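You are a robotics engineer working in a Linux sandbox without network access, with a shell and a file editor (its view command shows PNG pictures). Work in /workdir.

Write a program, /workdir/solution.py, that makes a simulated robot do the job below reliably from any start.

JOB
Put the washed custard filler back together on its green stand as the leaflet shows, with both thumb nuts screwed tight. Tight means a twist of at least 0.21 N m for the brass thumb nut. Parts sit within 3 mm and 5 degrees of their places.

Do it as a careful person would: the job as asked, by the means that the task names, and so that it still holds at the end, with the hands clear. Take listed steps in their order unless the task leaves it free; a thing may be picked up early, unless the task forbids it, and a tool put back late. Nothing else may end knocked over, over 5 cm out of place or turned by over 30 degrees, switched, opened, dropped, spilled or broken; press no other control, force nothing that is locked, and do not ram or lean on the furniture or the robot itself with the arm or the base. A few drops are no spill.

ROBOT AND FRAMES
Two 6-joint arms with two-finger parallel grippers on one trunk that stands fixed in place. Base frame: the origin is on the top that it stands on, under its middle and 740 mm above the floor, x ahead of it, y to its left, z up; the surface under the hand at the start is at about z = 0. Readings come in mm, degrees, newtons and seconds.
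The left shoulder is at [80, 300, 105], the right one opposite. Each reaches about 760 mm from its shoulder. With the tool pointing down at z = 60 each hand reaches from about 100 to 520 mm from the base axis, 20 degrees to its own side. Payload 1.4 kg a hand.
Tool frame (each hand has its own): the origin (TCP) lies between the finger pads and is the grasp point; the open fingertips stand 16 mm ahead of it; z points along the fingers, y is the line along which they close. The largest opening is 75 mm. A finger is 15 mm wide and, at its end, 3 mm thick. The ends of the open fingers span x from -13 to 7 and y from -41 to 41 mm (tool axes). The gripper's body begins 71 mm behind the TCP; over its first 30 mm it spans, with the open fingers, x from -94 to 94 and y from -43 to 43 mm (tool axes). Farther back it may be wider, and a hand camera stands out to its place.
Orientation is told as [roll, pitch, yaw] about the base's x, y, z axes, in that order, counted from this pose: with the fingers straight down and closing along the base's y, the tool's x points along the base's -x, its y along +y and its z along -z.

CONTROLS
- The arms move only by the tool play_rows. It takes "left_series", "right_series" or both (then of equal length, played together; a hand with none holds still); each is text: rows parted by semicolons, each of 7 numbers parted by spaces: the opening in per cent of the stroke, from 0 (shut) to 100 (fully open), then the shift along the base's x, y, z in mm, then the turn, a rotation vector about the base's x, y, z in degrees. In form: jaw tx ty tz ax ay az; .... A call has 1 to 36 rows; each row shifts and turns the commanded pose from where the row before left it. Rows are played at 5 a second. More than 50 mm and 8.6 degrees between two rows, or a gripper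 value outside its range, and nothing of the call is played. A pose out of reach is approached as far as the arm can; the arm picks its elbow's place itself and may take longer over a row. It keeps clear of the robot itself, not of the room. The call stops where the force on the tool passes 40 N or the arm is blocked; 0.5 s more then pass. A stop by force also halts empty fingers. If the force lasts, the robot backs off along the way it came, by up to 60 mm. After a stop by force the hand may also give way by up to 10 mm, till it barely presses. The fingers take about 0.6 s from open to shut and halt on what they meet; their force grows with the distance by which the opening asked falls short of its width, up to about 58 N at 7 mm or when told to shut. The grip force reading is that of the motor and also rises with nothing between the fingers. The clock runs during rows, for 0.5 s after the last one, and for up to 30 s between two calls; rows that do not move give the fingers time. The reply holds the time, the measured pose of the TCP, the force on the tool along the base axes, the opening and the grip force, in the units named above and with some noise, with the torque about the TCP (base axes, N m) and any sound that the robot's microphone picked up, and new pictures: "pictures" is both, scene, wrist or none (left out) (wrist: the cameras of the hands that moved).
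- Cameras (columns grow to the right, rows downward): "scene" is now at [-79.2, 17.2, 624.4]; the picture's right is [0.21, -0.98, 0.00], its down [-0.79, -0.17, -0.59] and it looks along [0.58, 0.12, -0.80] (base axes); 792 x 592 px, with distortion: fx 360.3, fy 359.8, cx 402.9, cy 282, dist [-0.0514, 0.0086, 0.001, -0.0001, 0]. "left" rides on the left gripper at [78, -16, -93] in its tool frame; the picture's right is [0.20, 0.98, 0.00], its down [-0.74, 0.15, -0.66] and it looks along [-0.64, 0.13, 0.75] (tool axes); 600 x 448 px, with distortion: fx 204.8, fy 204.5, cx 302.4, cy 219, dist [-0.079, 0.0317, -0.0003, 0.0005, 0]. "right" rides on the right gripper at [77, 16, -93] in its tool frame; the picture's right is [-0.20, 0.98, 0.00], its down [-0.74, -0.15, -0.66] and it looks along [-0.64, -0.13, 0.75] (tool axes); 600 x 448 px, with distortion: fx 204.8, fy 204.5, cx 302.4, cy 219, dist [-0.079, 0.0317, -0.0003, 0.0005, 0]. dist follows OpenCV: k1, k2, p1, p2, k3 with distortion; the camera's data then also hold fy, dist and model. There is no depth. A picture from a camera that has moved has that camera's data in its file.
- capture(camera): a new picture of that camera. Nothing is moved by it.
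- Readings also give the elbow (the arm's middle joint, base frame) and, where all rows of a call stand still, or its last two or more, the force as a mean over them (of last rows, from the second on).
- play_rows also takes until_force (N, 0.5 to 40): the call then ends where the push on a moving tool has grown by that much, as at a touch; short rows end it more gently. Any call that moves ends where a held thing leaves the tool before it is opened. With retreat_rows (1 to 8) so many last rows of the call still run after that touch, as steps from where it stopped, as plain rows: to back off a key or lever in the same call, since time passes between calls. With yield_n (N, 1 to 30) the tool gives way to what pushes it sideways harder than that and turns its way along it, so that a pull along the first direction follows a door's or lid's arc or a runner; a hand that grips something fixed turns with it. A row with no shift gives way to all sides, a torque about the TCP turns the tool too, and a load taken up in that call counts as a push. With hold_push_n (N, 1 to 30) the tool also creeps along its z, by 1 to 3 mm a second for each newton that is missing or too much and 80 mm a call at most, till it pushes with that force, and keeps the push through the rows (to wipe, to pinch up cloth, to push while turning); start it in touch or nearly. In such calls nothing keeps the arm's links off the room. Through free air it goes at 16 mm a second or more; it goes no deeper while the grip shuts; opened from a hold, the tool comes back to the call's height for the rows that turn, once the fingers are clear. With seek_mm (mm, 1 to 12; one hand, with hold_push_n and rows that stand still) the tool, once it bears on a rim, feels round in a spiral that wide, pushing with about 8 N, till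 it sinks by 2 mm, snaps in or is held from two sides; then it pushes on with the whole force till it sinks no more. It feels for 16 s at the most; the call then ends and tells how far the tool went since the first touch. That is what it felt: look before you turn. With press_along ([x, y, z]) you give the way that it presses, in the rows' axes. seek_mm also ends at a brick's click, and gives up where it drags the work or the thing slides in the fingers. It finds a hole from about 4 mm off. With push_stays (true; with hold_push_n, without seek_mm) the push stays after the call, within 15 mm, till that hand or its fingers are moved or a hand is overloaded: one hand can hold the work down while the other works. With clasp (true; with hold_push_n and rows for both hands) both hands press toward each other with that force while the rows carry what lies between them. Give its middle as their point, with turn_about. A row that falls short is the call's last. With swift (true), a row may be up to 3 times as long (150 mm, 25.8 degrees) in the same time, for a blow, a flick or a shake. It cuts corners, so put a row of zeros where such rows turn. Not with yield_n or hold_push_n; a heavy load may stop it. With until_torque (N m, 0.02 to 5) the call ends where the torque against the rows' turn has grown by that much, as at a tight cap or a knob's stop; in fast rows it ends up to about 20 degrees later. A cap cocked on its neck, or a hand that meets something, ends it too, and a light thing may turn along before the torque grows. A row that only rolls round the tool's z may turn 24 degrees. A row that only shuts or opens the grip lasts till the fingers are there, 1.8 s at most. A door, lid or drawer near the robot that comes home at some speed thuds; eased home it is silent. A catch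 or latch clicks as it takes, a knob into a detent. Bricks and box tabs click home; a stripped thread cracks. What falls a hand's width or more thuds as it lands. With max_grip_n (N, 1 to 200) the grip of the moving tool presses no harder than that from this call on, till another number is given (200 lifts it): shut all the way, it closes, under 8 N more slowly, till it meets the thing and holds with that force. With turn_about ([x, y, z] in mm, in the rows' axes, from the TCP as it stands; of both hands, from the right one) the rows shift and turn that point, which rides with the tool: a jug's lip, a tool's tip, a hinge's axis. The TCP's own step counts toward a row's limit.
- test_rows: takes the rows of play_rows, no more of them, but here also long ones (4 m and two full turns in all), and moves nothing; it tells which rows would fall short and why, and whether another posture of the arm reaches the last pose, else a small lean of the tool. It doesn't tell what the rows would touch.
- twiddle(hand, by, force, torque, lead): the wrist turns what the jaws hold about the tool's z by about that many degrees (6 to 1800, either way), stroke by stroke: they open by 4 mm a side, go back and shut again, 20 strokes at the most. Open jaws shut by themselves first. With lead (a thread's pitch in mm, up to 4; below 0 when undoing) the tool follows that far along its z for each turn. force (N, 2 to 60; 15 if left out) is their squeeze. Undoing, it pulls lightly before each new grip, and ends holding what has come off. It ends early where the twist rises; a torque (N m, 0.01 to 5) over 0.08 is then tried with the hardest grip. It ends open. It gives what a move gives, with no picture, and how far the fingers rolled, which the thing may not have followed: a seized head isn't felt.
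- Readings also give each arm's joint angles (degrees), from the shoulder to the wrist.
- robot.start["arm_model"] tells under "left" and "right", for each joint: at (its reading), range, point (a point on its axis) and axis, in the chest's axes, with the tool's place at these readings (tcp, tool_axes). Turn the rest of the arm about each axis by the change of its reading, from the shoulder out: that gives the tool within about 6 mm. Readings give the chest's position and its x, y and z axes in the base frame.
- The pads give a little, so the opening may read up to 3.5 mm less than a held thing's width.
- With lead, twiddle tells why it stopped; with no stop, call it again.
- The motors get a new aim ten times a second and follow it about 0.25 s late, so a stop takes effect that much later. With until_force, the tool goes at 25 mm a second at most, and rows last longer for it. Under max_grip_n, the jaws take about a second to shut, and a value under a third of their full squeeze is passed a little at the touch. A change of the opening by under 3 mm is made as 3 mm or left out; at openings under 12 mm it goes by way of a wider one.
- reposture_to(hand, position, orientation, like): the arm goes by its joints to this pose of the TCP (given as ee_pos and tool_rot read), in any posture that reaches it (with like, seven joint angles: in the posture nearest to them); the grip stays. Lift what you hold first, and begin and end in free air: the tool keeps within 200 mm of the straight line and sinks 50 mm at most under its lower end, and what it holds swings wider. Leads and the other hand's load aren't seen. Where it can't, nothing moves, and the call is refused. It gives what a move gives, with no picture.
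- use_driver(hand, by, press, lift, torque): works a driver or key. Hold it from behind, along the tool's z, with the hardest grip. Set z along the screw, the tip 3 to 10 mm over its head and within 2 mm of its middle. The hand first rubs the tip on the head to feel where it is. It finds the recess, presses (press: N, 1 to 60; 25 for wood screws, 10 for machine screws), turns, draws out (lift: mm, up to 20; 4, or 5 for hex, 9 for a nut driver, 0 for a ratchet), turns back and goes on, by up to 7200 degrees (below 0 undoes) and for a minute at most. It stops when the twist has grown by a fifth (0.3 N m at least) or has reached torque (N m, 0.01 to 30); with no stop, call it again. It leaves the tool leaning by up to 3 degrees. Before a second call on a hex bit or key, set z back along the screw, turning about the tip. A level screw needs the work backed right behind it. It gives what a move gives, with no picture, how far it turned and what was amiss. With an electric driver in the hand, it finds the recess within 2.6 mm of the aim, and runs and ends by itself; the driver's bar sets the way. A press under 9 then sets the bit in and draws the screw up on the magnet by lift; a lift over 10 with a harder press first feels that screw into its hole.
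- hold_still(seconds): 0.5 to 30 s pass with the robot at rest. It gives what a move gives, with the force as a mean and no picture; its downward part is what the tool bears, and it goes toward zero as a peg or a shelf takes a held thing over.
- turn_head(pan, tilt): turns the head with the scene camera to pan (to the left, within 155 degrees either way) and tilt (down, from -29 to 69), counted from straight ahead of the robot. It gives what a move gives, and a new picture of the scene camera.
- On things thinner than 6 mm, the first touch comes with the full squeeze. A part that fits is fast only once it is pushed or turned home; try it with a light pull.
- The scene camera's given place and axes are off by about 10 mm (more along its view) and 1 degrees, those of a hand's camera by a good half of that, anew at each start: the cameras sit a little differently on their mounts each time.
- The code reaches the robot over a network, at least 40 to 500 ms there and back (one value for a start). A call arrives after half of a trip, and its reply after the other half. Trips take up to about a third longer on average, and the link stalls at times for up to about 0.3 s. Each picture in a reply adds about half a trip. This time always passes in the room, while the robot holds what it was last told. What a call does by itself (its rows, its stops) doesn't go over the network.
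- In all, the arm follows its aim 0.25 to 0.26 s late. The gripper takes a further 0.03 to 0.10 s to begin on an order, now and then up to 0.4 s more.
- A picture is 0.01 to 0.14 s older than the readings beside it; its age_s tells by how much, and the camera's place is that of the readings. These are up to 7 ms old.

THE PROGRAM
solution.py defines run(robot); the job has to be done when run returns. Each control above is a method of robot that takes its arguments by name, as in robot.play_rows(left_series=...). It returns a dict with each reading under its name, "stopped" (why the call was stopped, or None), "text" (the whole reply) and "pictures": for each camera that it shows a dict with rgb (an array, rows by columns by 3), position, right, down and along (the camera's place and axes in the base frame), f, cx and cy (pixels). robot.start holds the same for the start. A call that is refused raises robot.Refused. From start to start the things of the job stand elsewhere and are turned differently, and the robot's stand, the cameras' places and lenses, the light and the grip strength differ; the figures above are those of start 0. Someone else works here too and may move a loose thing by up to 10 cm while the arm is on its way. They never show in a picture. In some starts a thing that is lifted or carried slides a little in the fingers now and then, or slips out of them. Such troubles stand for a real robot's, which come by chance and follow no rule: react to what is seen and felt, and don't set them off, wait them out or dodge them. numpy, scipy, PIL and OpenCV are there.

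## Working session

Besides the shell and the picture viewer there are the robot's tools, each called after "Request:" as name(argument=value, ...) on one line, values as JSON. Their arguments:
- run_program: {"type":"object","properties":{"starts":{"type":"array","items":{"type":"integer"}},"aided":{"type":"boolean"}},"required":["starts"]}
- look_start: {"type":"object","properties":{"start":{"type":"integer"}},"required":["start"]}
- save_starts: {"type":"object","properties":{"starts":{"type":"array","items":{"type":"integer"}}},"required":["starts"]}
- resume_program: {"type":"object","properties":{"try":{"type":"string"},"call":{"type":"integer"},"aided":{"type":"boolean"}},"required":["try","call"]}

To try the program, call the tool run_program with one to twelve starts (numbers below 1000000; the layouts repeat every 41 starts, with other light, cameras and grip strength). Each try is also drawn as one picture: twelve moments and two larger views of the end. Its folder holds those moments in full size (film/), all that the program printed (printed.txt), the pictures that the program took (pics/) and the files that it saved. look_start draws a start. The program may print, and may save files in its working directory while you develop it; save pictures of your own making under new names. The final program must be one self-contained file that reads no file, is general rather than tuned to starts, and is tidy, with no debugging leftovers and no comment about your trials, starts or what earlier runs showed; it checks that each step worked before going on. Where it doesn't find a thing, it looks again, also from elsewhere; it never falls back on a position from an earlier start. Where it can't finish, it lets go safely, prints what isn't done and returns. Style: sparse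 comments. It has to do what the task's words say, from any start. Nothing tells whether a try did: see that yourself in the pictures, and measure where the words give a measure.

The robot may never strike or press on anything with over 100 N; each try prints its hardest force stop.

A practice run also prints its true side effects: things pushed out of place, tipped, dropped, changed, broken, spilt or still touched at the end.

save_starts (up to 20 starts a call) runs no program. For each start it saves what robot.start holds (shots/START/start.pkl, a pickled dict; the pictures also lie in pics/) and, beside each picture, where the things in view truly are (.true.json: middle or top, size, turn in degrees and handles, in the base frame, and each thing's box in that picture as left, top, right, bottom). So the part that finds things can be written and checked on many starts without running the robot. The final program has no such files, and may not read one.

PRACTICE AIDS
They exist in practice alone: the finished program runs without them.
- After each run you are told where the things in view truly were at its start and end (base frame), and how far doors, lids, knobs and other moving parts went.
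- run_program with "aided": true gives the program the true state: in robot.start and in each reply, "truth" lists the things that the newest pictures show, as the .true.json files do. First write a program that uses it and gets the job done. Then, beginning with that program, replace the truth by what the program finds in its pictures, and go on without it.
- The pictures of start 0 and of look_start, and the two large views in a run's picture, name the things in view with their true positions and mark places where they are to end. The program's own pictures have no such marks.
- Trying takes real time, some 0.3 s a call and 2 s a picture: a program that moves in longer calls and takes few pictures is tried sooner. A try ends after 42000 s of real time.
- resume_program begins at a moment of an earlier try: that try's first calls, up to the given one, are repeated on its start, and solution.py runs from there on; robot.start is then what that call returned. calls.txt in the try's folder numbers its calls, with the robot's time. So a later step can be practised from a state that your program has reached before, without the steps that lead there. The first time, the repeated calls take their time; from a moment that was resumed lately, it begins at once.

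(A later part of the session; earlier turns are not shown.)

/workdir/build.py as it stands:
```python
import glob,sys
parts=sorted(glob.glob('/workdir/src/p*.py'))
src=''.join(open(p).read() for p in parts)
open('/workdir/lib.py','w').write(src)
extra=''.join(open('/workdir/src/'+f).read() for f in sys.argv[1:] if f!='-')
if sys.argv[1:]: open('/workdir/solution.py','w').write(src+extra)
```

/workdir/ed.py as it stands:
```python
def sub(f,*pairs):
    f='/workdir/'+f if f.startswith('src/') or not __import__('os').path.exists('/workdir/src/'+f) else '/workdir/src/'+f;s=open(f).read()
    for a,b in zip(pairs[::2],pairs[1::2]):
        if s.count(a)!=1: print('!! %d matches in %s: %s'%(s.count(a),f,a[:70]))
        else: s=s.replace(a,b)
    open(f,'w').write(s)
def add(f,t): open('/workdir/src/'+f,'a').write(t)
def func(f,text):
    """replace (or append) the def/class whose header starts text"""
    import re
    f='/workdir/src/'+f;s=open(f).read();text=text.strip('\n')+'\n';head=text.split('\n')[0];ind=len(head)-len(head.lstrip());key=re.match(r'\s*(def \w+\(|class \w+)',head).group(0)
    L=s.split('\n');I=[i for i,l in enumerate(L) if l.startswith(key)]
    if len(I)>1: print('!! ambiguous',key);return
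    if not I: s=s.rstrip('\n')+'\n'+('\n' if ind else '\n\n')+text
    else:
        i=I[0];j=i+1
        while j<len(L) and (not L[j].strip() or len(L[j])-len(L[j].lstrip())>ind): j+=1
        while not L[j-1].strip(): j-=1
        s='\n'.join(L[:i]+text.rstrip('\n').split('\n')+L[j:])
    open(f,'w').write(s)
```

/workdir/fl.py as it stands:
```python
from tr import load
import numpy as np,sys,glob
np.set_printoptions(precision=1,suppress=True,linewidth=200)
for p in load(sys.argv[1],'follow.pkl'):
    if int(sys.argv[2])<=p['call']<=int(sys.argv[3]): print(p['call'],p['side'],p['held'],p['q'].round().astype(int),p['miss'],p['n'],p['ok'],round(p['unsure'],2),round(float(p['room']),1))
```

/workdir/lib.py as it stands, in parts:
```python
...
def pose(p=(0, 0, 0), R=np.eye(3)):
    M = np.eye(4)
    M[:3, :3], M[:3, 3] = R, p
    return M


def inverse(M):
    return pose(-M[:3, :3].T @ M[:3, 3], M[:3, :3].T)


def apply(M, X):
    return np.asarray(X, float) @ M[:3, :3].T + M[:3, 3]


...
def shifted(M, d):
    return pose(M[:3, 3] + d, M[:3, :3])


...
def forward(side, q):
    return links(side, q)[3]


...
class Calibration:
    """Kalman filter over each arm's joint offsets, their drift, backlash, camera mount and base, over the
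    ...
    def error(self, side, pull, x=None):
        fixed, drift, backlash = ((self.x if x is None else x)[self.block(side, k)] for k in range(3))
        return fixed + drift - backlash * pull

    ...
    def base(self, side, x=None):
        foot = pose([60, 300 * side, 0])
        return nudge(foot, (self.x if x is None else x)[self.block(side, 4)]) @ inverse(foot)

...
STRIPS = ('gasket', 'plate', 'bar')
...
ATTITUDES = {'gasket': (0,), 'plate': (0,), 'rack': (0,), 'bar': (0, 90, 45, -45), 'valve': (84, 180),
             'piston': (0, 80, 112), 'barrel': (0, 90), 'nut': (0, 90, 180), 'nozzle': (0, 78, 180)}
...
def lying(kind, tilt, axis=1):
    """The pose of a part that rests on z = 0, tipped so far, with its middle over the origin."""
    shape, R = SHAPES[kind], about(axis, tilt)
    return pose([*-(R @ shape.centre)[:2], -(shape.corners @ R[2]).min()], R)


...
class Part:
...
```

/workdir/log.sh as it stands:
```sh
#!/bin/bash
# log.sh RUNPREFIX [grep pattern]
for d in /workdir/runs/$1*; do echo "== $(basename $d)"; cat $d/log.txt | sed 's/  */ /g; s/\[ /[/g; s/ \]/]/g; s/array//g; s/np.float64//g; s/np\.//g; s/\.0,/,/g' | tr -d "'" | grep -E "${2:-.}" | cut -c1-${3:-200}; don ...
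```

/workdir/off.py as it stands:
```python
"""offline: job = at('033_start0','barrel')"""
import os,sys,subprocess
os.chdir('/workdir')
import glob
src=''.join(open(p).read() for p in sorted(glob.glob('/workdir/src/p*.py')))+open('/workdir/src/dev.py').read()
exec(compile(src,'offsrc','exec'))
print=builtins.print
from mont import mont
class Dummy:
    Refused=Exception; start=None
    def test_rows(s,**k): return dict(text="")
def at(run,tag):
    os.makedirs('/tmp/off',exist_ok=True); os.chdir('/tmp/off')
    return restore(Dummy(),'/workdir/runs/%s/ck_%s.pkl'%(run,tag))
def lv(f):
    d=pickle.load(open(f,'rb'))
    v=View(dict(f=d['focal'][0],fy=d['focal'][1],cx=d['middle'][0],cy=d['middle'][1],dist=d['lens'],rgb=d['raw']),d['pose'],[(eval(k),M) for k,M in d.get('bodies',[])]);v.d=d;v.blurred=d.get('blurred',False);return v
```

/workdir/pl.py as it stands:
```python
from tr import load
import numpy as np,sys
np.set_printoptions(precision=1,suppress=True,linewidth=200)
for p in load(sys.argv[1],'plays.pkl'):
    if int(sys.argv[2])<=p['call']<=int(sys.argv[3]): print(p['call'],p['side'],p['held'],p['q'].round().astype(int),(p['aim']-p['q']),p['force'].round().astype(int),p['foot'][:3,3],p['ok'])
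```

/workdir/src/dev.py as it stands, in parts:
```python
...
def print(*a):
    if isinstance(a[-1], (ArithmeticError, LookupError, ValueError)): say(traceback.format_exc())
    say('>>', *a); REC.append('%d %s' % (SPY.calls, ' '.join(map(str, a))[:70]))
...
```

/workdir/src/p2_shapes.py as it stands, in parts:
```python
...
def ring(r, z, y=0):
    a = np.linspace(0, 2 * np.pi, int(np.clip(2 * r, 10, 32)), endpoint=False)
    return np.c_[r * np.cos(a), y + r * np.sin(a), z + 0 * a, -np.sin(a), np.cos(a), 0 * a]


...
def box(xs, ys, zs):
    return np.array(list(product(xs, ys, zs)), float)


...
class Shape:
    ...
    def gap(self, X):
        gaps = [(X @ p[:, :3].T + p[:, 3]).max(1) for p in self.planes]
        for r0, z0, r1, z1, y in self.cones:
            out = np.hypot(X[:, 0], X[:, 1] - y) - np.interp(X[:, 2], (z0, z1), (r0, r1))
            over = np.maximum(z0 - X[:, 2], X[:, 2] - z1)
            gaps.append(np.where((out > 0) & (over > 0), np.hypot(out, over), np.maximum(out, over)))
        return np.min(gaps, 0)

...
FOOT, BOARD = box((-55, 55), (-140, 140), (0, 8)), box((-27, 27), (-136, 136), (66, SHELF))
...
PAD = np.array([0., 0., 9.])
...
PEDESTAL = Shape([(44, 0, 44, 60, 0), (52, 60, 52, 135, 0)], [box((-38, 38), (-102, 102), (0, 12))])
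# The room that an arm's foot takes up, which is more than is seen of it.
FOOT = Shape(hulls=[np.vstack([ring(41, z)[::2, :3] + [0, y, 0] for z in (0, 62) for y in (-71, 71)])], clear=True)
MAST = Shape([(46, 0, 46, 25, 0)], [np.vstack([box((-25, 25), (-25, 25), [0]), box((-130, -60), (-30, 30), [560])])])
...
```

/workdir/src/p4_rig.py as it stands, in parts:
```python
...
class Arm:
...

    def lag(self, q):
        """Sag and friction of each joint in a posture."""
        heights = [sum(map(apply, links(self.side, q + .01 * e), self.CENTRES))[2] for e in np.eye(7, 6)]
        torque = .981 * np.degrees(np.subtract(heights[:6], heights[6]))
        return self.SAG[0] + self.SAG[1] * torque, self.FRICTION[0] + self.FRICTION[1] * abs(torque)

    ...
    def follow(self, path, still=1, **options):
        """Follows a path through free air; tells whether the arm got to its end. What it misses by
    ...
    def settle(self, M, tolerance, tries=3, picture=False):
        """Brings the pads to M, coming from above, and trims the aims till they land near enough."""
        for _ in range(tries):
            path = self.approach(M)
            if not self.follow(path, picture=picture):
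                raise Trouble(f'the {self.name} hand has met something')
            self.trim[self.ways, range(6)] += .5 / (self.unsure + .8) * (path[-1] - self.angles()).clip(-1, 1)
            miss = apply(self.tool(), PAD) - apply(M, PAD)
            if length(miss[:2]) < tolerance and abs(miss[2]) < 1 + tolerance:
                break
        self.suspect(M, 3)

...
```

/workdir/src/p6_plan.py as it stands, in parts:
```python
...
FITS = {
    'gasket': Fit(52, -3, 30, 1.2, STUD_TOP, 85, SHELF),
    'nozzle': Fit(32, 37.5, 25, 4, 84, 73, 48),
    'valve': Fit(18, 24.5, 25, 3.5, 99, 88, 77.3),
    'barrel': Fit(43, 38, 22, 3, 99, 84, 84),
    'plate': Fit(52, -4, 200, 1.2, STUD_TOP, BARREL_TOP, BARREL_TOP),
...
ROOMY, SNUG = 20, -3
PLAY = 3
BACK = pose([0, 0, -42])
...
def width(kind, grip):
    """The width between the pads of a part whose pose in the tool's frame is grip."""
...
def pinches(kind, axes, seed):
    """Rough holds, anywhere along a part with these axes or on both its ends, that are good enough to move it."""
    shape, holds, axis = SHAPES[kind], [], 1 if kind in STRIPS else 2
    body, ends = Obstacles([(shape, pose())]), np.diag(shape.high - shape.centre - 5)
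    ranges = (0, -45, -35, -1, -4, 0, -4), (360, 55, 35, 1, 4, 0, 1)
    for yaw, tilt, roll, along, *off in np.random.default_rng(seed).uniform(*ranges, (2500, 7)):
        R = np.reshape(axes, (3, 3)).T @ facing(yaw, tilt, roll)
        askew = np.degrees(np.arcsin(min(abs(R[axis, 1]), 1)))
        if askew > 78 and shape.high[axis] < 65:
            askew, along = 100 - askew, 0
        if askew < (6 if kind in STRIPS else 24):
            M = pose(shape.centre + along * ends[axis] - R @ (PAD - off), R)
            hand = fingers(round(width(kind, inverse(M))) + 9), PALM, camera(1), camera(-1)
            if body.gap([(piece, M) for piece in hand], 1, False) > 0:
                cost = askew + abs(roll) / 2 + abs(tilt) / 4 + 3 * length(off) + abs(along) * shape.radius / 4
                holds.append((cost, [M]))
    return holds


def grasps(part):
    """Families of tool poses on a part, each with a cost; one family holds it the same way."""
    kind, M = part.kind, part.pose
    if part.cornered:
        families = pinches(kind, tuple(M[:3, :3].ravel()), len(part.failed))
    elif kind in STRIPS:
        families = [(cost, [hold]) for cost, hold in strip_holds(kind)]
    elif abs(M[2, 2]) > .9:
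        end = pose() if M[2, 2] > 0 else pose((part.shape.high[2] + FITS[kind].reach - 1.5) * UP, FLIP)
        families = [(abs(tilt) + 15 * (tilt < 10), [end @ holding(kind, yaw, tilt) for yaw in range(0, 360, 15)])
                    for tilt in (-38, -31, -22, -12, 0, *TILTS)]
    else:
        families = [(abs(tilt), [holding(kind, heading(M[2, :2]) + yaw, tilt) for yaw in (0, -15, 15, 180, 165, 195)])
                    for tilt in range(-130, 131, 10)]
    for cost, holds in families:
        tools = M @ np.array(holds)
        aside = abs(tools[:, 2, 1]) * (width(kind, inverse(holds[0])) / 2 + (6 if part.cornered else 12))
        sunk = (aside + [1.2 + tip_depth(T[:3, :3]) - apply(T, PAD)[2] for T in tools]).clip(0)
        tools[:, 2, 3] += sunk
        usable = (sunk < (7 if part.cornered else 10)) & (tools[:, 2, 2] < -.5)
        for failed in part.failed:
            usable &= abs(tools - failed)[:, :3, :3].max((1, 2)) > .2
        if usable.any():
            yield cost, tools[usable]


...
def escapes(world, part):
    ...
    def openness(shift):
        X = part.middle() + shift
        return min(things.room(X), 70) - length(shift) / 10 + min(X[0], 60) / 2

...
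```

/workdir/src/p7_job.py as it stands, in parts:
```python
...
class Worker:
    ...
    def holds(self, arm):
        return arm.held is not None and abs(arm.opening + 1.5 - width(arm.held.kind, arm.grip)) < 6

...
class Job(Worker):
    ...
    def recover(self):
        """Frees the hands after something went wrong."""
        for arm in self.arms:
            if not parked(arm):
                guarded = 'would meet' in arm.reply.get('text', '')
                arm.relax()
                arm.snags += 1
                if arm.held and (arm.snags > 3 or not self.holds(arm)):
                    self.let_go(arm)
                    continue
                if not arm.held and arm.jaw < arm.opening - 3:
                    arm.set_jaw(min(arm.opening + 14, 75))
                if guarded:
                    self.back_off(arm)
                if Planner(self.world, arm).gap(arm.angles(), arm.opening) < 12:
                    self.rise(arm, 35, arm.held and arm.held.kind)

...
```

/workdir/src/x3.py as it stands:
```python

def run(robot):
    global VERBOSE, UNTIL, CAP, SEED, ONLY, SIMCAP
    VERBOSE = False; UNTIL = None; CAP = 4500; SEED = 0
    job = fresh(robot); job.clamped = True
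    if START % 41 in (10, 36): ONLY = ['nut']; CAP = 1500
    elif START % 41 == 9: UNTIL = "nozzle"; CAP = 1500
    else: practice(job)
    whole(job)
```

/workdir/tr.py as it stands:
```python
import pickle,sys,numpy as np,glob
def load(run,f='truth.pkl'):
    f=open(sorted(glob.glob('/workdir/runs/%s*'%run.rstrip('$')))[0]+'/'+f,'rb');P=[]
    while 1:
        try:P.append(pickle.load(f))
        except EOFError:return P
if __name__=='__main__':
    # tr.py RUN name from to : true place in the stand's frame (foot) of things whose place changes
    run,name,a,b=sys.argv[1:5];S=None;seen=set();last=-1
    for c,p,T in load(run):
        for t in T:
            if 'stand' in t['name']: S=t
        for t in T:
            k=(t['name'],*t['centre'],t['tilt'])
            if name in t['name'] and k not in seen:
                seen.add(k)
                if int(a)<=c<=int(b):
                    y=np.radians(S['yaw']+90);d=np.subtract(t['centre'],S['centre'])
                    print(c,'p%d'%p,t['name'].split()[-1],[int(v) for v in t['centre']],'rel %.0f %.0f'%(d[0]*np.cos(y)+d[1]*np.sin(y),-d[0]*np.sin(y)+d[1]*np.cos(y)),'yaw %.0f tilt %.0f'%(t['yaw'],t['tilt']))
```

```bash
cd /workdir && grep -n "def shows" -A12 src/p3_vision.py; grep -n "def hides" -A14 src/p2_shapes.py; sed -n 44,62p src/p2_shapes.py
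```

```text
49:    def shows(self, X, bodies=None):
50-        ok, eye, bodies = self.frames(X), self.pose[:3, 3], bodies or self.bodies
51-        centres = np.reshape([apply(M, shape.centre) - eye for shape, M in bodies], (-1, 3))
52-        along = ((X - eye) @ centres.T / length(X - eye)[:, None]).clip(0)
53-        near = length(centres) ** 2 - along ** 2 < np.square([shape.radius + 1 for shape, _ in bodies])
54-        for (shape, M), passing in zip(bodies, near.T):
55-            passing = passing & ok
56-            if passing.any():
57-                local = inverse(M)
58-                ok[passing] = ~shape.hides(apply(local, X[passing]), apply(local, eye), .6)
59-        return ok
60-
61-    def normals(self, X, D):
70:    def hides(self, X, eye, margin=-.15):
71-        D = eye - X + 1e-7
72-        hit = np.zeros(len(X), bool)
73-        for p in self.planes:
74-            rate = D @ p[:, :3].T
75-            t = (margin - X @ p[:, :3].T - p[:, 3]) / rate
76-            hit |= np.where(rate < 0, t, 0).max(1).clip(0) < np.where(rate > 0, t, 1).min(1).clip(None, 1)
77-        if len(self.cones):
78-            r0, z0, r1, z1, y = self.cones.T[:, :, None]
79-            ends = (z0 - margin - X[:, 2]) / D[:, 2], (z1 + margin - X[:, 2]) / D[:, 2]
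80-            near, far = np.minimum(*ends).clip(0), np.maximum(*ends).clip(None, 1)
81-            slope, x, y = (r1 - r0) / (z1 - z0), X[:, 0], X[:, 1] - y
82-            r, dr = r0 + margin + slope * (X[:, 2] - z0), slope * D[:, 2]
83-            a, b = D[:, 0] ** 2 + D[:, 1] ** 2 - dr ** 2, x * D[:, 0] + y * D[:, 1] - r * dr
84-            t = np.array([near, far, np.clip(-b / a.clip(1e-9), near, far)])
    and the marks that it sees only on a face turned to it."""

    def __init__(self, cones=(), hulls=(), edges=(), colour=None, painted=None, marks=(), clear=False, step=8):
        self.cones = np.array(cones, float).reshape(-1, 5)
        self.planes = [np.unique(ConvexHull(h).equations.round(6), axis=0) for h in hulls]
        self.edges, self.marks = (np.vstack([np.zeros((0, 6)), *curves]) for curves in (edges, marks))
        self.colour, self.painted, self.clear = colour, painted or self, clear
        rims = [np.vstack([ring(r0, z0, y), ring(r1, z1, y)])[:, :3] for r0, z0, r1, z1, y in cones]
        self.pieces, self.step = [*rims, *hulls], step
        self.corners = np.vstack(self.pieces)
        self.low, self.high = self.corners.min(0), self.corners.max(0)
        self.centre, self.radius = (self.low + self.high) / 2, length(self.high - self.low) / 2
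        self.probes = RNG.uniform(self.low - 9, self.high + 9, (260, 3))

    @lru_cache(maxsize=None)
    def surface(self):
        return np.vstack([skin(piece, self.step) for piece in self.pieces])

    def gap(self, X):
```

```bash
cd /workdir && cat > /tmp/e.py <<'E'
from ed import *
sub('p3_vision.py', "if passing.any():", "if passing.any() and shape is not FOOT:")
sub('p6_plan.py', "PLAY = 3", "PLAY = 5", "(0, -45, -35, -1, -4, 0, -4), (360, 55, 35, 1, 4, 0, 1)", "(0, -45, -35, -1, -6, 0, -4), (360, 55, 35, 1, 6, 0, 1)")
sub('p2_shapes.py', "ring(41, z)", "ring(43, z)")
E
./py /tmp/e.py; python build.py dev.py x3.py && python lint.py | tail -2 && ONLY=nut python dry.py 10 36
```

```text
attrs never read ['force']
long lines 0
10 c1  3s
36 c1  4s
```

Request:
run_program(starts=[174,215,256,282,323,214], aided=true)

```text
start 174: the program ran to its end; ended at 323 s after 228 calls; force stops 0; side effects: none; picture: runs/069_start174/film.png
truly, at the start (base frame, mm): custard filler stand middle [360.0, 226.0, 84.0], turned -91.0 degrees; white nozzle middle [520.0, 541.0, 26.0], turned 104.0 degrees; white nozzle middle [466.0, 356.0, 26.0], turned 73.0 degrees; white nozzle middle [229.0, 377.0, 26.0], turned 22.0 degrees; blue gasket middle [190.0, 15.0, 2.0], turned -70.0 degrees; red valve middle [295.0, 570.0, 42.0], turned -90.0 degrees; red valve middle [295.0, 500.0, 42.0], turned -90.0 degrees; red valve middle [295.0, 430.0, 42.0], turned -90.0 degrees; amber barrel middle [555.0, 657.0, 31.0], turned -22.0 degrees; amber barrel middle [350.0, 680.0, 31.0], turned 99.0 degrees; amber barrel middle [434.0, 465.0, 31.0], turned 61.0 degrees; clamp plate middle [395.0, -110.0, 19.0], turned -90.0 degrees; wooden push bar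 middle [109.0, 97.0, 9.0], turned -76.0 degrees; black piston middle [232.0, 274.0, 44.0], turned 79.0 degrees; black piston middle [583.0, -73.0, 44.0], turned -167.0 degrees; black piston middle [494.0, 49.0, 44.0], turned -54.0 degrees
truly, at the end (base frame, mm): custard filler stand middle [360.0, 226.0, 84.0], turned -91.0 degrees; white nozzle middle [520.0, 541.0, 26.0], turned 104.0 degrees; white nozzle middle [466.0, 356.0, 26.0], turned 73.0 degrees; white nozzle middle [229.0, 377.0, 26.0], turned 22.0 degrees; blue gasket middle [190.0, 15.0, 2.0], turned -70.0 degrees; red valve middle [295.0, 570.0, 42.0], turned -90.0 degrees; red valve middle [295.0, 500.0, 42.0], turned -90.0 degrees; red valve middle [295.0, 430.0, 42.0], turned -90.0 degrees; amber barrel middle [555.0, 657.0, 31.0], turned -22.0 degrees; amber barrel middle [350.0, 680.0, 31.0], turned 99.0 degrees; amber barrel middle [434.0, 465.0, 31.0], turned 61.0 degrees; clamp plate middle [395.0, -110.0, 19.0], turned -90.0 degrees; wooden push bar middle [109.0, 97.0, 9.0], turned -76.0 degrees; black piston middle [232.0, 274.0, 44.0], turned 79.0 degrees; black piston middle [583.0, -73.0, 44.0], turned -167.0 degrees; black piston middle [494.0, 49.0, 44.0], turned -54.0 degrees
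194 the nut is not in the fingers | 228 Not done: 1 x gasket not in place, 3 x nozzle not in place, 3 x valve  cpu 88 wall 393 rss 279

start 215: the program ran to its end; ended at 654 s after 600 calls; force stops 0; side effects: none; picture: runs/069_start215/film.png
truly, at the start (base frame, mm): custard filler stand middle [360.0, 226.0, 84.0], turned -91.0 degrees; white nozzle middle [520.0, 541.0, 26.0], turned 104.0 degrees; white nozzle middle [466.0, 356.0, 26.0], turned 73.0 degrees; white nozzle middle [229.0, 377.0, 26.0], turned 22.0 degrees; blue gasket middle [190.0, 15.0, 2.0], turned -70.0 degrees; red valve middle [295.0, 570.0, 42.0], turned -90.0 degrees; red valve middle [295.0, 500.0, 42.0], turned -90.0 degrees; red valve middle [295.0, 430.0, 42.0], turned -90.0 degrees; amber barrel middle [555.0, 657.0, 31.0], turned -22.0 degrees; amber barrel middle [350.0, 680.0, 31.0], turned 99.0 degrees; amber barrel middle [434.0, 465.0, 31.0], turned 61.0 degrees; clamp plate middle [395.0, -110.0, 19.0], turned -90.0 degrees; wooden push bar middle [109.0, 97.0, 9.0], turned -76.0 degrees; black piston middle [232.0, 274.0, 44.0], turned 79.0 degrees; black piston middle [583.0, -73.0, 44.0], turned -167.0 degrees; black piston middle [494.0, 49.0, 44.0], turned -54.0 degrees
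truly, at the end (base frame, mm): custard filler stand middle [360.0, 226.0, 84.0], turned -91.0 degrees; white nozzle middle [520.0, 541.0, 26.0], turned 104.0 degrees; white nozzle middle [466.0, 356.0, 26.0], turned 73.0 degrees; white nozzle middle [229.0, 377.0, 26.0], turned 22.0 degrees; blue gasket middle [190.0, 15.0, 2.0], turned -70.0 degrees; red valve middle [295.0, 570.0, 42.0], turned -90.0 degrees; red valve middle [295.0, 500.0, 42.0], turned -90.0 degrees; red valve middle [295.0, 430.0, 42.0], turned -90.0 degrees; amber barrel middle [555.0, 657.0, 31.0], turned -22.0 degrees; amber barrel middle [350.0, 680.0, 31.0], turned 99.0 degrees; amber barrel middle [434.0, 465.0, 31.0], turned 61.0 degrees; clamp plate middle [395.0, -110.0, 19.0], turned -90.0 degrees; wooden push bar middle [310.0, -109.0, 25.0], turned -90.0 degrees; black piston middle [232.0, 274.0, 44.0], turned 79.0 degrees; black piston middle [583.0, -73.0, 44.0], turned -167.0 degrees; black piston middle [494.0, 49.0, 44.0], turned -54.0 degrees
163 the nut is not in the fingers | 564 the nut is not where it was | 600 Not done: 1 x gasket not in place, 3 x nozzle not in place, 3 x valve  cpu 192 wall 757 rss 273

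start 256: the program ran to its end; ended at 431 s after 392 calls; force stops 0; side effects: none; picture: runs/069_start256/film.png
truly, at the start (base frame, mm): custard filler stand middle [360.0, 226.0, 84.0], turned -91.0 degrees; white nozzle middle [520.0, 541.0, 26.0], turned 104.0 degrees; white nozzle middle [466.0, 356.0, 26.0], turned 73.0 degrees; white nozzle middle [229.0, 377.0, 26.0], turned 22.0 degrees; blue gasket middle [190.0, 15.0, 2.0], turned -70.0 degrees; red valve middle [295.0, 570.0, 42.0], turned -90.0 degrees; red valve middle [295.0, 500.0, 42.0], turned -90.0 degrees; red valve middle [295.0, 430.0, 42.0], turned -90.0 degrees; amber barrel middle [555.0, 657.0, 31.0], turned -22.0 degrees; amber barrel middle [350.0, 680.0, 31.0], turned 99.0 degrees; amber barrel middle [434.0, 465.0, 31.0], turned 61.0 degrees; clamp plate middle [395.0, -110.0, 19.0], turned -90.0 degrees; wooden push bar middle [109.0, 97.0, 9.0], turned -76.0 degrees; black piston middle [232.0, 274.0, 44.0], turned 79.0 degrees; black piston middle [583.0, -73.0, 44.0], turned -167.0 degrees; black piston middle [494.0, 49.0, 44.0], turned -54.0 degrees
truly, at the end (base frame, mm): custard filler stand middle [360.0, 226.0, 84.0], turned -91.0 degrees; white nozzle middle [520.0, 541.0, 26.0], turned 104.0 degrees; white nozzle middle [466.0, 356.0, 26.0], turned 73.0 degrees; white nozzle middle [229.0, 377.0, 26.0], turned 22.0 degrees; blue gasket middle [190.0, 15.0, 2.0], turned -70.0 degrees; red valve middle [295.0, 570.0, 42.0], turned -90.0 degrees; red valve middle [295.0, 500.0, 42.0], turned -90.0 degrees; red valve middle [295.0, 430.0, 42.0], turned -90.0 degrees; amber barrel middle [555.0, 657.0, 31.0], turned -22.0 degrees;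 amber barrel middle [350.0, 680.0, 31.0], turned 99.0 degrees; amber barrel middle [434.0, 465.0, 31.0], turned 61.0 degrees; clamp plate middle [395.0, -110.0, 19.0], turned -90.0 degrees; wooden push bar middle [109.0, 97.0, 9.0], turned -76.0 degrees; black piston middle [232.0, 274.0, 44.0], turned 79.0 degrees; black piston middle [583.0, -73.0, 44.0], turned -167.0 degrees; black piston middle [494.0, 49.0, 44.0], turned -54.0 degrees
194 the nut is not in the fingers | 392 Not done: 1 x gasket not in place, 3 x nozzle not in place, 3 x valve  cpu 124 wall 516 rss 275

start 282: the program ran to its end; ended at 472 s after 629 calls; force stops 0; side effects: none; picture: runs/069_start282/film.png
truly, at the start (base frame, mm): custard filler stand middle [369.0, 118.0, 84.0], turned -88.0 degrees; white nozzle middle [148.0, 194.0, 26.0], turned 87.0 degrees; white nozzle middle [418.0, 470.0, 26.0], turned -175.0 degrees; white nozzle middle [247.0, 429.0, 26.0], turned 10.0 degrees; blue gasket middle [305.0, -210.0, 18.0], turned -90.0 degrees; red valve middle [295.0, 470.0, 42.0], turned -90.0 degrees; red valve middle [295.0, 400.0, 42.0], turned -90.0 degrees; red valve middle [295.0, 330.0, 42.0], turned -90.0 degrees; amber barrel middle [472.0, 574.0, 31.0], turned -146.0 degrees; amber barrel middle [151.0, 297.0, 31.0], turned -30.0 degrees; amber barrel middle [482.0, 185.0, 31.0], turned 71.0 degrees; clamp plate middle [395.0, -210.0, 19.0], turned -90.0 degrees; wooden push bar middle [534.0, -212.0, 9.0], turned 89.0 degrees; black piston middle [494.0, 270.0, 44.0], turned 160.0 degrees; black piston middle [423.0, 331.0, 44.0], turned 179.0 degrees; black piston middle [267.0, -7.0, 44.0], turned -1.0 degrees
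truly, at the end (base frame, mm): custard filler stand middle [369.0, 118.0, 84.0], turned -88.0 degrees; white nozzle middle [229.0, 99.0, 13.0], turned -30.0 degrees; white nozzle middle [418.0, 470.0, 26.0], turned -175.0 degrees; white nozzle middle [247.0, 429.0, 26.0], turned 10.0 degrees; blue gasket middle [305.0, -210.0, 18.0], turned -90.0 degrees; red valve middle [295.0, 470.0, 42.0], turned -90.0 degrees; red valve middle [295.0, 400.0, 42.0], turned -90.0 degrees; red valve middle [295.0, 330.0, 42.0], turned -90.0 degrees; amber barrel middle [472.0, 574.0, 31.0], turned -146.0 degrees; amber barrel middle [151.0, 297.0, 31.0], turned -30.0 degrees; amber barrel middle [482.0, 185.0, 31.0], turned 71.0 degrees; clamp plate middle [395.0, -210.0, 19.0], turned -90.0 degrees; wooden push bar middle [534.0, -212.0, 9.0], turned 89.0 degrees; black piston middle [494.0, 270.0, 44.0], turned 160.0 degrees; black piston middle [423.0, 331.0, 44.0], turned 179.0 degrees; black piston middle [267.0, -7.0, 44.0], turned -1.0 degrees
53 the nut cannot be taken as planned | 227 the right hand has met something | 629 Not done: 1 x gasket not in place, 3 x nozzle not in place, 3 x valve  cpu 138 wall 619 rss 275

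start 323: the simulator could not run this start; take another

start 214: the program ran to its end; ended at 467 s after 168 calls; force stops 0; side effects: none; picture: runs/069_start214/film.png
truly, at the start (base frame, mm): custard filler stand middle [315.0, -50.0, 84.0], turned -90.0 degrees; white nozzle middle [28.0, 168.0, 26.0], turned -4.0 degrees; white nozzle middle [491.0, -70.0, 26.0], turned 156.0 degrees; blue gasket middle [255.0, -360.0, 18.0], turned -90.0 degrees; red valve middle [245.0, 320.0, 42.0], turned -90.0 degrees; red valve middle [245.0, 250.0, 42.0], turned -90.0 degrees; red valve middle [245.0, 180.0, 42.0], turned -90.0 degrees; amber barrel middle [461.0, 209.0, 31.0], turned 61.0 degrees; amber barrel middle [210.0, 129.0, 31.0], turned 1.0 degrees; amber barrel middle [109.0, -87.0, 31.0], turned 80.0 degrees; clamp plate middle [345.0, -360.0, 19.0], turned -90.0 degrees; wooden push bar middle [412.0, -247.0, 19.0], turned 95.0 degrees; black piston middle [447.0, 285.0, 44.0], turned -93.0 degrees; black piston middle [208.0, -134.0, 44.0], turned 154.0 degrees; black piston middle [180.0, 25.0, 44.0], turned -73.0 degrees; brass thumb nut middle [115.0, 82.0, 9.0], turned -109.0 degrees
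truly, at the end (base frame, mm): custard filler stand middle [315.0, -50.0, 84.0], turned -90.0 degrees; white nozzle middle [315.0, 26.0, 74.0], turned 50.0 degrees; white nozzle middle [315.0, -126.0, 74.0], turned -23.0 degrees; white nozzle middle [315.0, -50.0, 74.0], turned 173.0 degrees; blue gasket middle [315.0, -50.0, 82.0], turned 90.0 degrees; red valve middle [245.0, 320.0, 42.0], turned -90.0 degrees; red valve middle [245.0, 250.0, 42.0], turned -90.0 degrees; red valve middle [245.0, 180.0, 42.0], turned -90.0 degrees; amber barrel middle [461.0, 209.0, 31.0], turned 61.0 degrees; amber barrel middle [210.0, 129.0, 31.0], turned 1.0 degrees; amber barrel middle [109.0, -87.0, 31.0], turned 80.0 degrees; clamp plate middle [345.0, -360.0, 19.0], turned -90.0 degrees; wooden push bar middle [412.0, -247.0, 19.0], turned 95.0 degrees; black piston middle [447.0, 285.0, 44.0], turned -93.0 degrees; black piston middle [208.0, -134.0, 44.0], turned 154.0 degrees; black piston middle [180.0, 25.0, 44.0], turned -73.0 degrees
167 Giving up: until | 168 Not done: 3 x valve not in place, 3 x barrel not in place, 1 x plate n cpu 97 wall 533 rss 277
```

```bash
cd /workdir && python pl.py 069_start174 188 194; python fl.py 069_start174 190 194; python pl.py 069_start215 158 163; python pl.py 069_start256 189 194; ./log.sh 069_start2[158][256] "pick|>>|shove|relay|!!|adopt|back_off|doubt|examine .'?nut" 125 | grep -v "Not done" | sed 's/hand out of reach, approached as far as the arm can//' | head -70
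```

```text
188 1 None [ 84  -7 131  74  69 -39] [ 0.3  0.6  0.6 -0.8  0.2  0.9] [1 0 0] [-316.8  -64.2   50.8] True
189 1 None [ 85  -6 132  71  69 -38] [ 0.5  0.5  0.7 -0.6  0.8  0.8] [1 0 1] [-317.6  -65.    39. ] True
190 1 None [ 85  -6 132  70  70 -38] [ 0.5  0.6  0.7 -0.7  0.5  0.9] [0 0 1] [-317.1  -66.3   39.3] True
191 1 None [ 84  -5 134  68  70 -38] [ 0.3  1.3  1.8 -2.5 -1.6 -0. ] [0 0 3] [-314.1  -68.3   29.3] True
192 1 None [ 85  -3 135  65  69 -38] [ 0.2  0.6  0.8 -1.1  1.1  0.4] [1 0 3] [-320.8  -67.4   17.4] True
193 1 None [ 85  -4 135  65  69 -38] [ 0.4  0.8  0.9 -1.3  1.2  0.3] [0 0 5] [-318.3  -68.7   17.5] True
194 1 None [ 85  -3 136  63  70 -37] [ 0.3  0.7  0.2 -0.   0.5 -0.2] [1 0 2] [-316.3  -69.    13.1] True
190 1 None [ 85  -6 132  70  70 -38] [ 0.8  0.9  0.5  0.2 -0.2 -0.1] 8 True 0.06 14.6
191 1 None [ 84  -5 134  68  70 -38] [ 3.2  0.7  7.5  0.3 -0.8  0.3] 4 True 0.06 19.0
192 1 None [ 85  -3 135  65  69 -38] [-3.1  1.8  1.4  0.6  0.5  0.2] 9 True 0.06 20.6
193 1 None [ 85  -4 135  65  69 -38] [-0.7  0.5  1.6  0.2  0.2  0.5] 8 True 0.06 20.6
158 1 None [ 84  -6 133  70  69 -38] [ 0.7  0.3  0.6 -0.6  0.7  1. ] [1 0 0] [-318.3  -63.6   38.1] True
159 1 None [ 85  -4 135  66  70 -37] [ 0.6  0.4  0.5 -0.7 -0.1  0.6] [ 0 -1  1] [-317.2  -64.7   21.4] True
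160 1 None [ 85  -4 136  64  69 -37] [ 0.4  0.9  0.6 -0.9  1.   0.5] [0 0 2] [-322.1  -65.1   17.5] True
161 1 None [ 85  -4 136  64  69 -37] [ 0.2  1.   0.6 -1.1  1.2  0.4] [0 0 4] [-321.8  -66.    17.2] True
162 1 None [ 85  -4 136  64  69 -37] [ 0.5  1.1  0.8 -1.3  1.3  0.3] [0 0 5] [-319.8  -66.6   17.4] True
163 1 None [ 85  -4 135  66  68 -37] [ 0.2  0.9  1.1 -2.9  2.9 -0.3] [ 1 -2  9] [-327.2  -62.3   22.1] True
189 1 None [ 84  -7 132  71  70 -38] [ 0.4  0.8  0.4 -0.6  0.5  0.6] [1 0 2] [-316.2  -62.    39.7] True
190 1 None [ 84  -7 132  71  69 -38] [ 0.7  0.8  0.7 -0.9  0.7  0.8] [1 0 2] [-315.7  -65.    40.7] True
191 1 None [ 84  -5 134  68  70 -37] [ 0.7  1.6  1.6 -2.6 -0.5  0.5] [ 4 -2  8] [-315.7  -64.9   29.3] True
192 1 None [ 85  -4 136  65  69 -37] [ 0.6  0.6  0.4 -0.6  1.1  0.5] [0 0 1] [-318.7  -65.4   15.3] True
193 1 None [ 85  -4 135  65  70 -38] [ 0.4  0.6  0.6 -0.6  0.6  0.7] [1 0 1] [-316.   -67.3   15.9] True
194 1 None [ 85  -4 135  65  70 -37] [ 0.4  0.7  0.5 -0.5  0.6  0.1] [0 0 0] [-316.5  -67.2   15.8] True
== 069_start215
[41 149s p15] pick (nut, left, [156, 449, 0.0], 17)
[163 263s p20] >> the nut is not in the fingers
[167 269s p21] doubt (nut, [31, 182, 14.0], let_go)
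[167 269s p21] adopt nut [32. 184. 9.] lean 0 match 1.07
[169 278s p22] examine (nut, [32, 185, 7.0], 0, 1.3)
[288 369s p24] shove (True, nut, [57, 163, 9.0])
[290 376s p25] examine (nut, [54, 176, 9.0], 0, 1.2)
[296 382s p25] shove (False, nut, [54, 176, 9.0])
[380 464s p28] pick (bar, right, [107, 101, -0.0], -0/-31)
[388 484s p30] relay (bar, True, [307, -104, 25.0], 0)
[564 584s p33] doubt (nut, [54, 176, 9.0], reject)
[564 584s p33] >> the nut is not where it was
[567 589s p34] adopt nut [-22. 138. 7.] lean 0 match 1.06
[570 603s p35] examine (nut, [-24, 138, 8.0], 0, 1.4)
[593 630s p38] pick (nut, left, [-24, 137, -1.0], 17)
== 069_start256
[34 144s p15] pick (nut, left, [159, 444, 1.0], 17)
[194 256s p20] >> the nut is not in the fingers
[198 262s p21] doubt (nut, [42, 173, 10.0], let_go)
[198 262s p21] adopt nut [7. 194. 9.] lean 0 match 1.05
[200 272s p22] examine (nut, [8, 194, 9.0], 0, 1.4)
[366 358s p25] pick (nut, left, [8, 194, 2.0], -9C)
[376 384s p27] relay (nut, True, [300, 25, 8.0], 0)
[377 390s p28] examine (nut, [300, 24, 8.0], 0, 1.4)
[385 411s p31] pick (nut, left, [301, 25, -1.0], 24)
== 069_start282
[33 131s p15] pick (nut, left, [164, 73, -1.0], 10)
[53 158s p18] >> the nut cannot be taken as planned
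[227 224s p20] !! play_rows None {right : "row 1 (row 1: the arm would mee
[227 224s p20] >> the right hand has met something
[230 226s p20] back_off True
[518 325s p22] shove (True, nut, [191, 157, 9.0])
[520 337s p23] doubt (nut, [191, 157, 9.0], reject)
[520 337s p23] examine (nut, [73, 174, 9.0], 0, 1.1)
[522 344s p24] adopt nut [111. 187. 9.] lean 180 match 1.24
[523 352s p25] examine (nut, [110, 185, 8.0], 0, 1.3)
[588 394s p28] pick (nozzle, left, [146, 193, 1.0], -31)
[597 417s p30] relay (nozzle, True, [225, 100, 13.0], 78)
[620 446s p33] pick (nut, left, [109, 185, -1.0], -22)
```

```bash
cd /workdir && cat > src/x1.py <<'E'

def run(robot):
    r = robot.capture(camera='left')
    r = robot.turn_head(pan=50, tilt=69)
    builtins.print([(t['name'], t['centre']) for t in r['truth'] if 'nut' in t['name']], r['left_ee_pos'], r['left_tool_rot'], r['left_opening'])
    for op in (32, 26, 20):
        r = robot.play_rows(left_series='%.1f 0 0 0 0 0 0' % (op / .75), pictures='wrist')
        builtins.print(r['left_ee_pos'], r['left_opening'], r['left_ft_force'])
E
python build.py dev.py x1.py && python lint.py | tail -1; cat > /tmp/a.py <<'E'
from off import *
from tr import load
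run='069_start174'
c=Calibration();c.__dict__.update(pickle.load(open('/workdir/runs/%s/ck_nut.pkl'%run,'rb'))['cal'])
p=[p for p in load(run,'plays.pkl') if p['call']==193][0]
print(forward(1,p['q']));print(c.base(1)@forward(1,p['q']+c.error(1,0)))
E
./py /tmp/a.py
```

```text
long lines 0
[[  0.49   0.78  -0.38  37.7 ]
 [  0.87  -0.44   0.23 172.  ]
 [  0.01  -0.44  -0.9   30.4 ]
 [  0.     0.     0.     1.  ]]
[[  0.55   0.77  -0.33  43.43]
 [  0.84  -0.49   0.23 163.75]
 [  0.02  -0.41  -0.91  25.33]
 [  0.     0.     0.     1.  ]]
```

```bash
cd /workdir && cat > /tmp/e.py <<'E'
from ed import *
sub('p6_plan.py', """        aside = abs(tools[:, 2, 1]) * (width(kind, inverse(holds[0])) / 2 + (6 if part.cornered else 12))
""", """        half = width(kind, inverse(holds[0])) / 2
        aside = abs(tools[:, 2, 1]) * (half + (6 if part.cornered else 12))
""", """        for failed in part.failed:
""", """        if part.cornered:
            usable &= part.shape.gap(apply(inverse(M) @ tools[0], PAD + box([0], (2 - half, half - 2), [0]))).max() < 3
        for failed in part.failed:
""", "min(X[0], 60) / 2", "min(X[0], 0)")
sub('p2_shapes.py', "# The room that an arm's foot takes up, which is more than is seen of it.", "# The room round an arm's foot that the robot's guard keeps the hand out of.")
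sub('p4_rig.py', """            if not self.follow(path, picture=picture):
                raise""", """            if not (self.follow(path, picture=picture) or self.guarded() and self.follow(path[-2:], picture=picture)):
                raise""", "    def lag(self, q):", """    def guarded(self):
        return 'would meet' in self.reply.get('text', '')

    def lag(self, q):""")
sub('p7_job.py', "guarded = 'would meet' in arm.reply.get('text', '')", "guarded = arm.guarded()")
E
./py /tmp/e.py; python build.py dev.py x3.py && python lint.py | tail -2 && cat > /tmp/a.py <<'E'
from off import *
for kind in FITS:
    for t in ATTITUDES[kind][:3]:
        p=Part(kind,shifted(lying(kind,t),[300,0,0]));p.cornered=True;G=list(grasps(p))
        builtins.print(kind,t,len(G),'of',len(pinches(kind,tuple(p.pose[:3,:3].ravel()),0)),'max roll',round(max([np.degrees(np.arcsin(abs(T[0][2,1]))) for c,T in G],default=0)),end=' | ')
E
./py /tmp/a.py; sed -n 62,69p src/p2_shapes.py
```

```text
attrs never read ['force']
long lines 0
gasket 0 0 of 160 max roll 0 | nozzle 0 786 of 875 max roll 24 | nozzle 78 516 of 585 max roll 34 | nozzle 180 1582 of 1726 max roll 24 | valve 84 478 of 642 max roll 34 | valve 180 1366 of 1737 max roll 24 | barrel 0 1136 of 1153 max roll 24 | barrel 90 593 of 605 max roll 35 | plate 0 1 of 160 max roll 0 | nut 0 1489 of 2017 max roll 23 | nut 90 770 of 815 max roll 35 | nut 180 1152 of 2017 max roll 22 | piston 0 874 of 1284 max roll 24 | piston 80 314 of 472 max roll 35 | piston 112 242 of 452 max roll 33 | bar 0 111 of 162 max roll 24 | bar 90 106 of 106 max roll 26 | bar 45 109 of 109 max roll 35 |     def gap(self, X):
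        gaps = [(X @ p[:, :3].T + p[:, 3]).max(1) for p in self.planes]
        for r0, z0, r1, z1, y in self.cones:
            out = np.hypot(X[:, 0], X[:, 1] - y) - np.interp(X[:, 2], (z0, z1), (r0, r1))
            over = np.maximum(z0 - X[:, 2], X[:, 2] - z1)
            gaps.append(np.where((out > 0) & (over > 0), np.hypot(out, over), np.maximum(out, over)))
        return np.min(gaps, 0)
```

```bash
cd /workdir && cat > /tmp/e.py <<'E'
from ed import *
sub('p6_plan.py', """        if part.cornered:
            usable &= part.shape.gap(apply(inverse(M) @ tools[0], PAD + box([0], (2 - half, half - 2), [0]))).max() < 3
""", """        if part.cornered and kind not in STRIPS:
            usable &= part.shape.gap(apply(inverse(M) @ tools[0], PAD + box([0], (3 - half, half - 3), [0]))).max() < 1
""")
E
./py /tmp/e.py; python build.py dev.py x3.py && python lint.py | tail -2 && ./py /tmp/a.py
```

```text
attrs never read ['force']
long lines 0
gasket 0 11 of 160 max roll 6 | nozzle 0 529 of 875 max roll 24 | nozzle 78 411 of 585 max roll 34 | nozzle 180 1234 of 1726 max roll 24 | valve 84 297 of 642 max roll 34 | valve 180 911 of 1737 max roll 24 | barrel 0 1123 of 1153 max roll 24 | barrel 90 583 of 605 max roll 35 | plate 0 16 of 160 max roll 9 | nut 0 1270 of 2017 max roll 20 | nut 90 632 of 815 max roll 35 | nut 180 451 of 2017 max roll 18 | piston 0 691 of 1284 max roll 24 | piston 80 233 of 472 max roll 35 | piston 112 169 of 452 max roll 32 | bar 0 126 of 162 max roll 33 | bar 90 106 of 106 max roll 26 | bar 45 109 of 109 max roll 35 | 
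```

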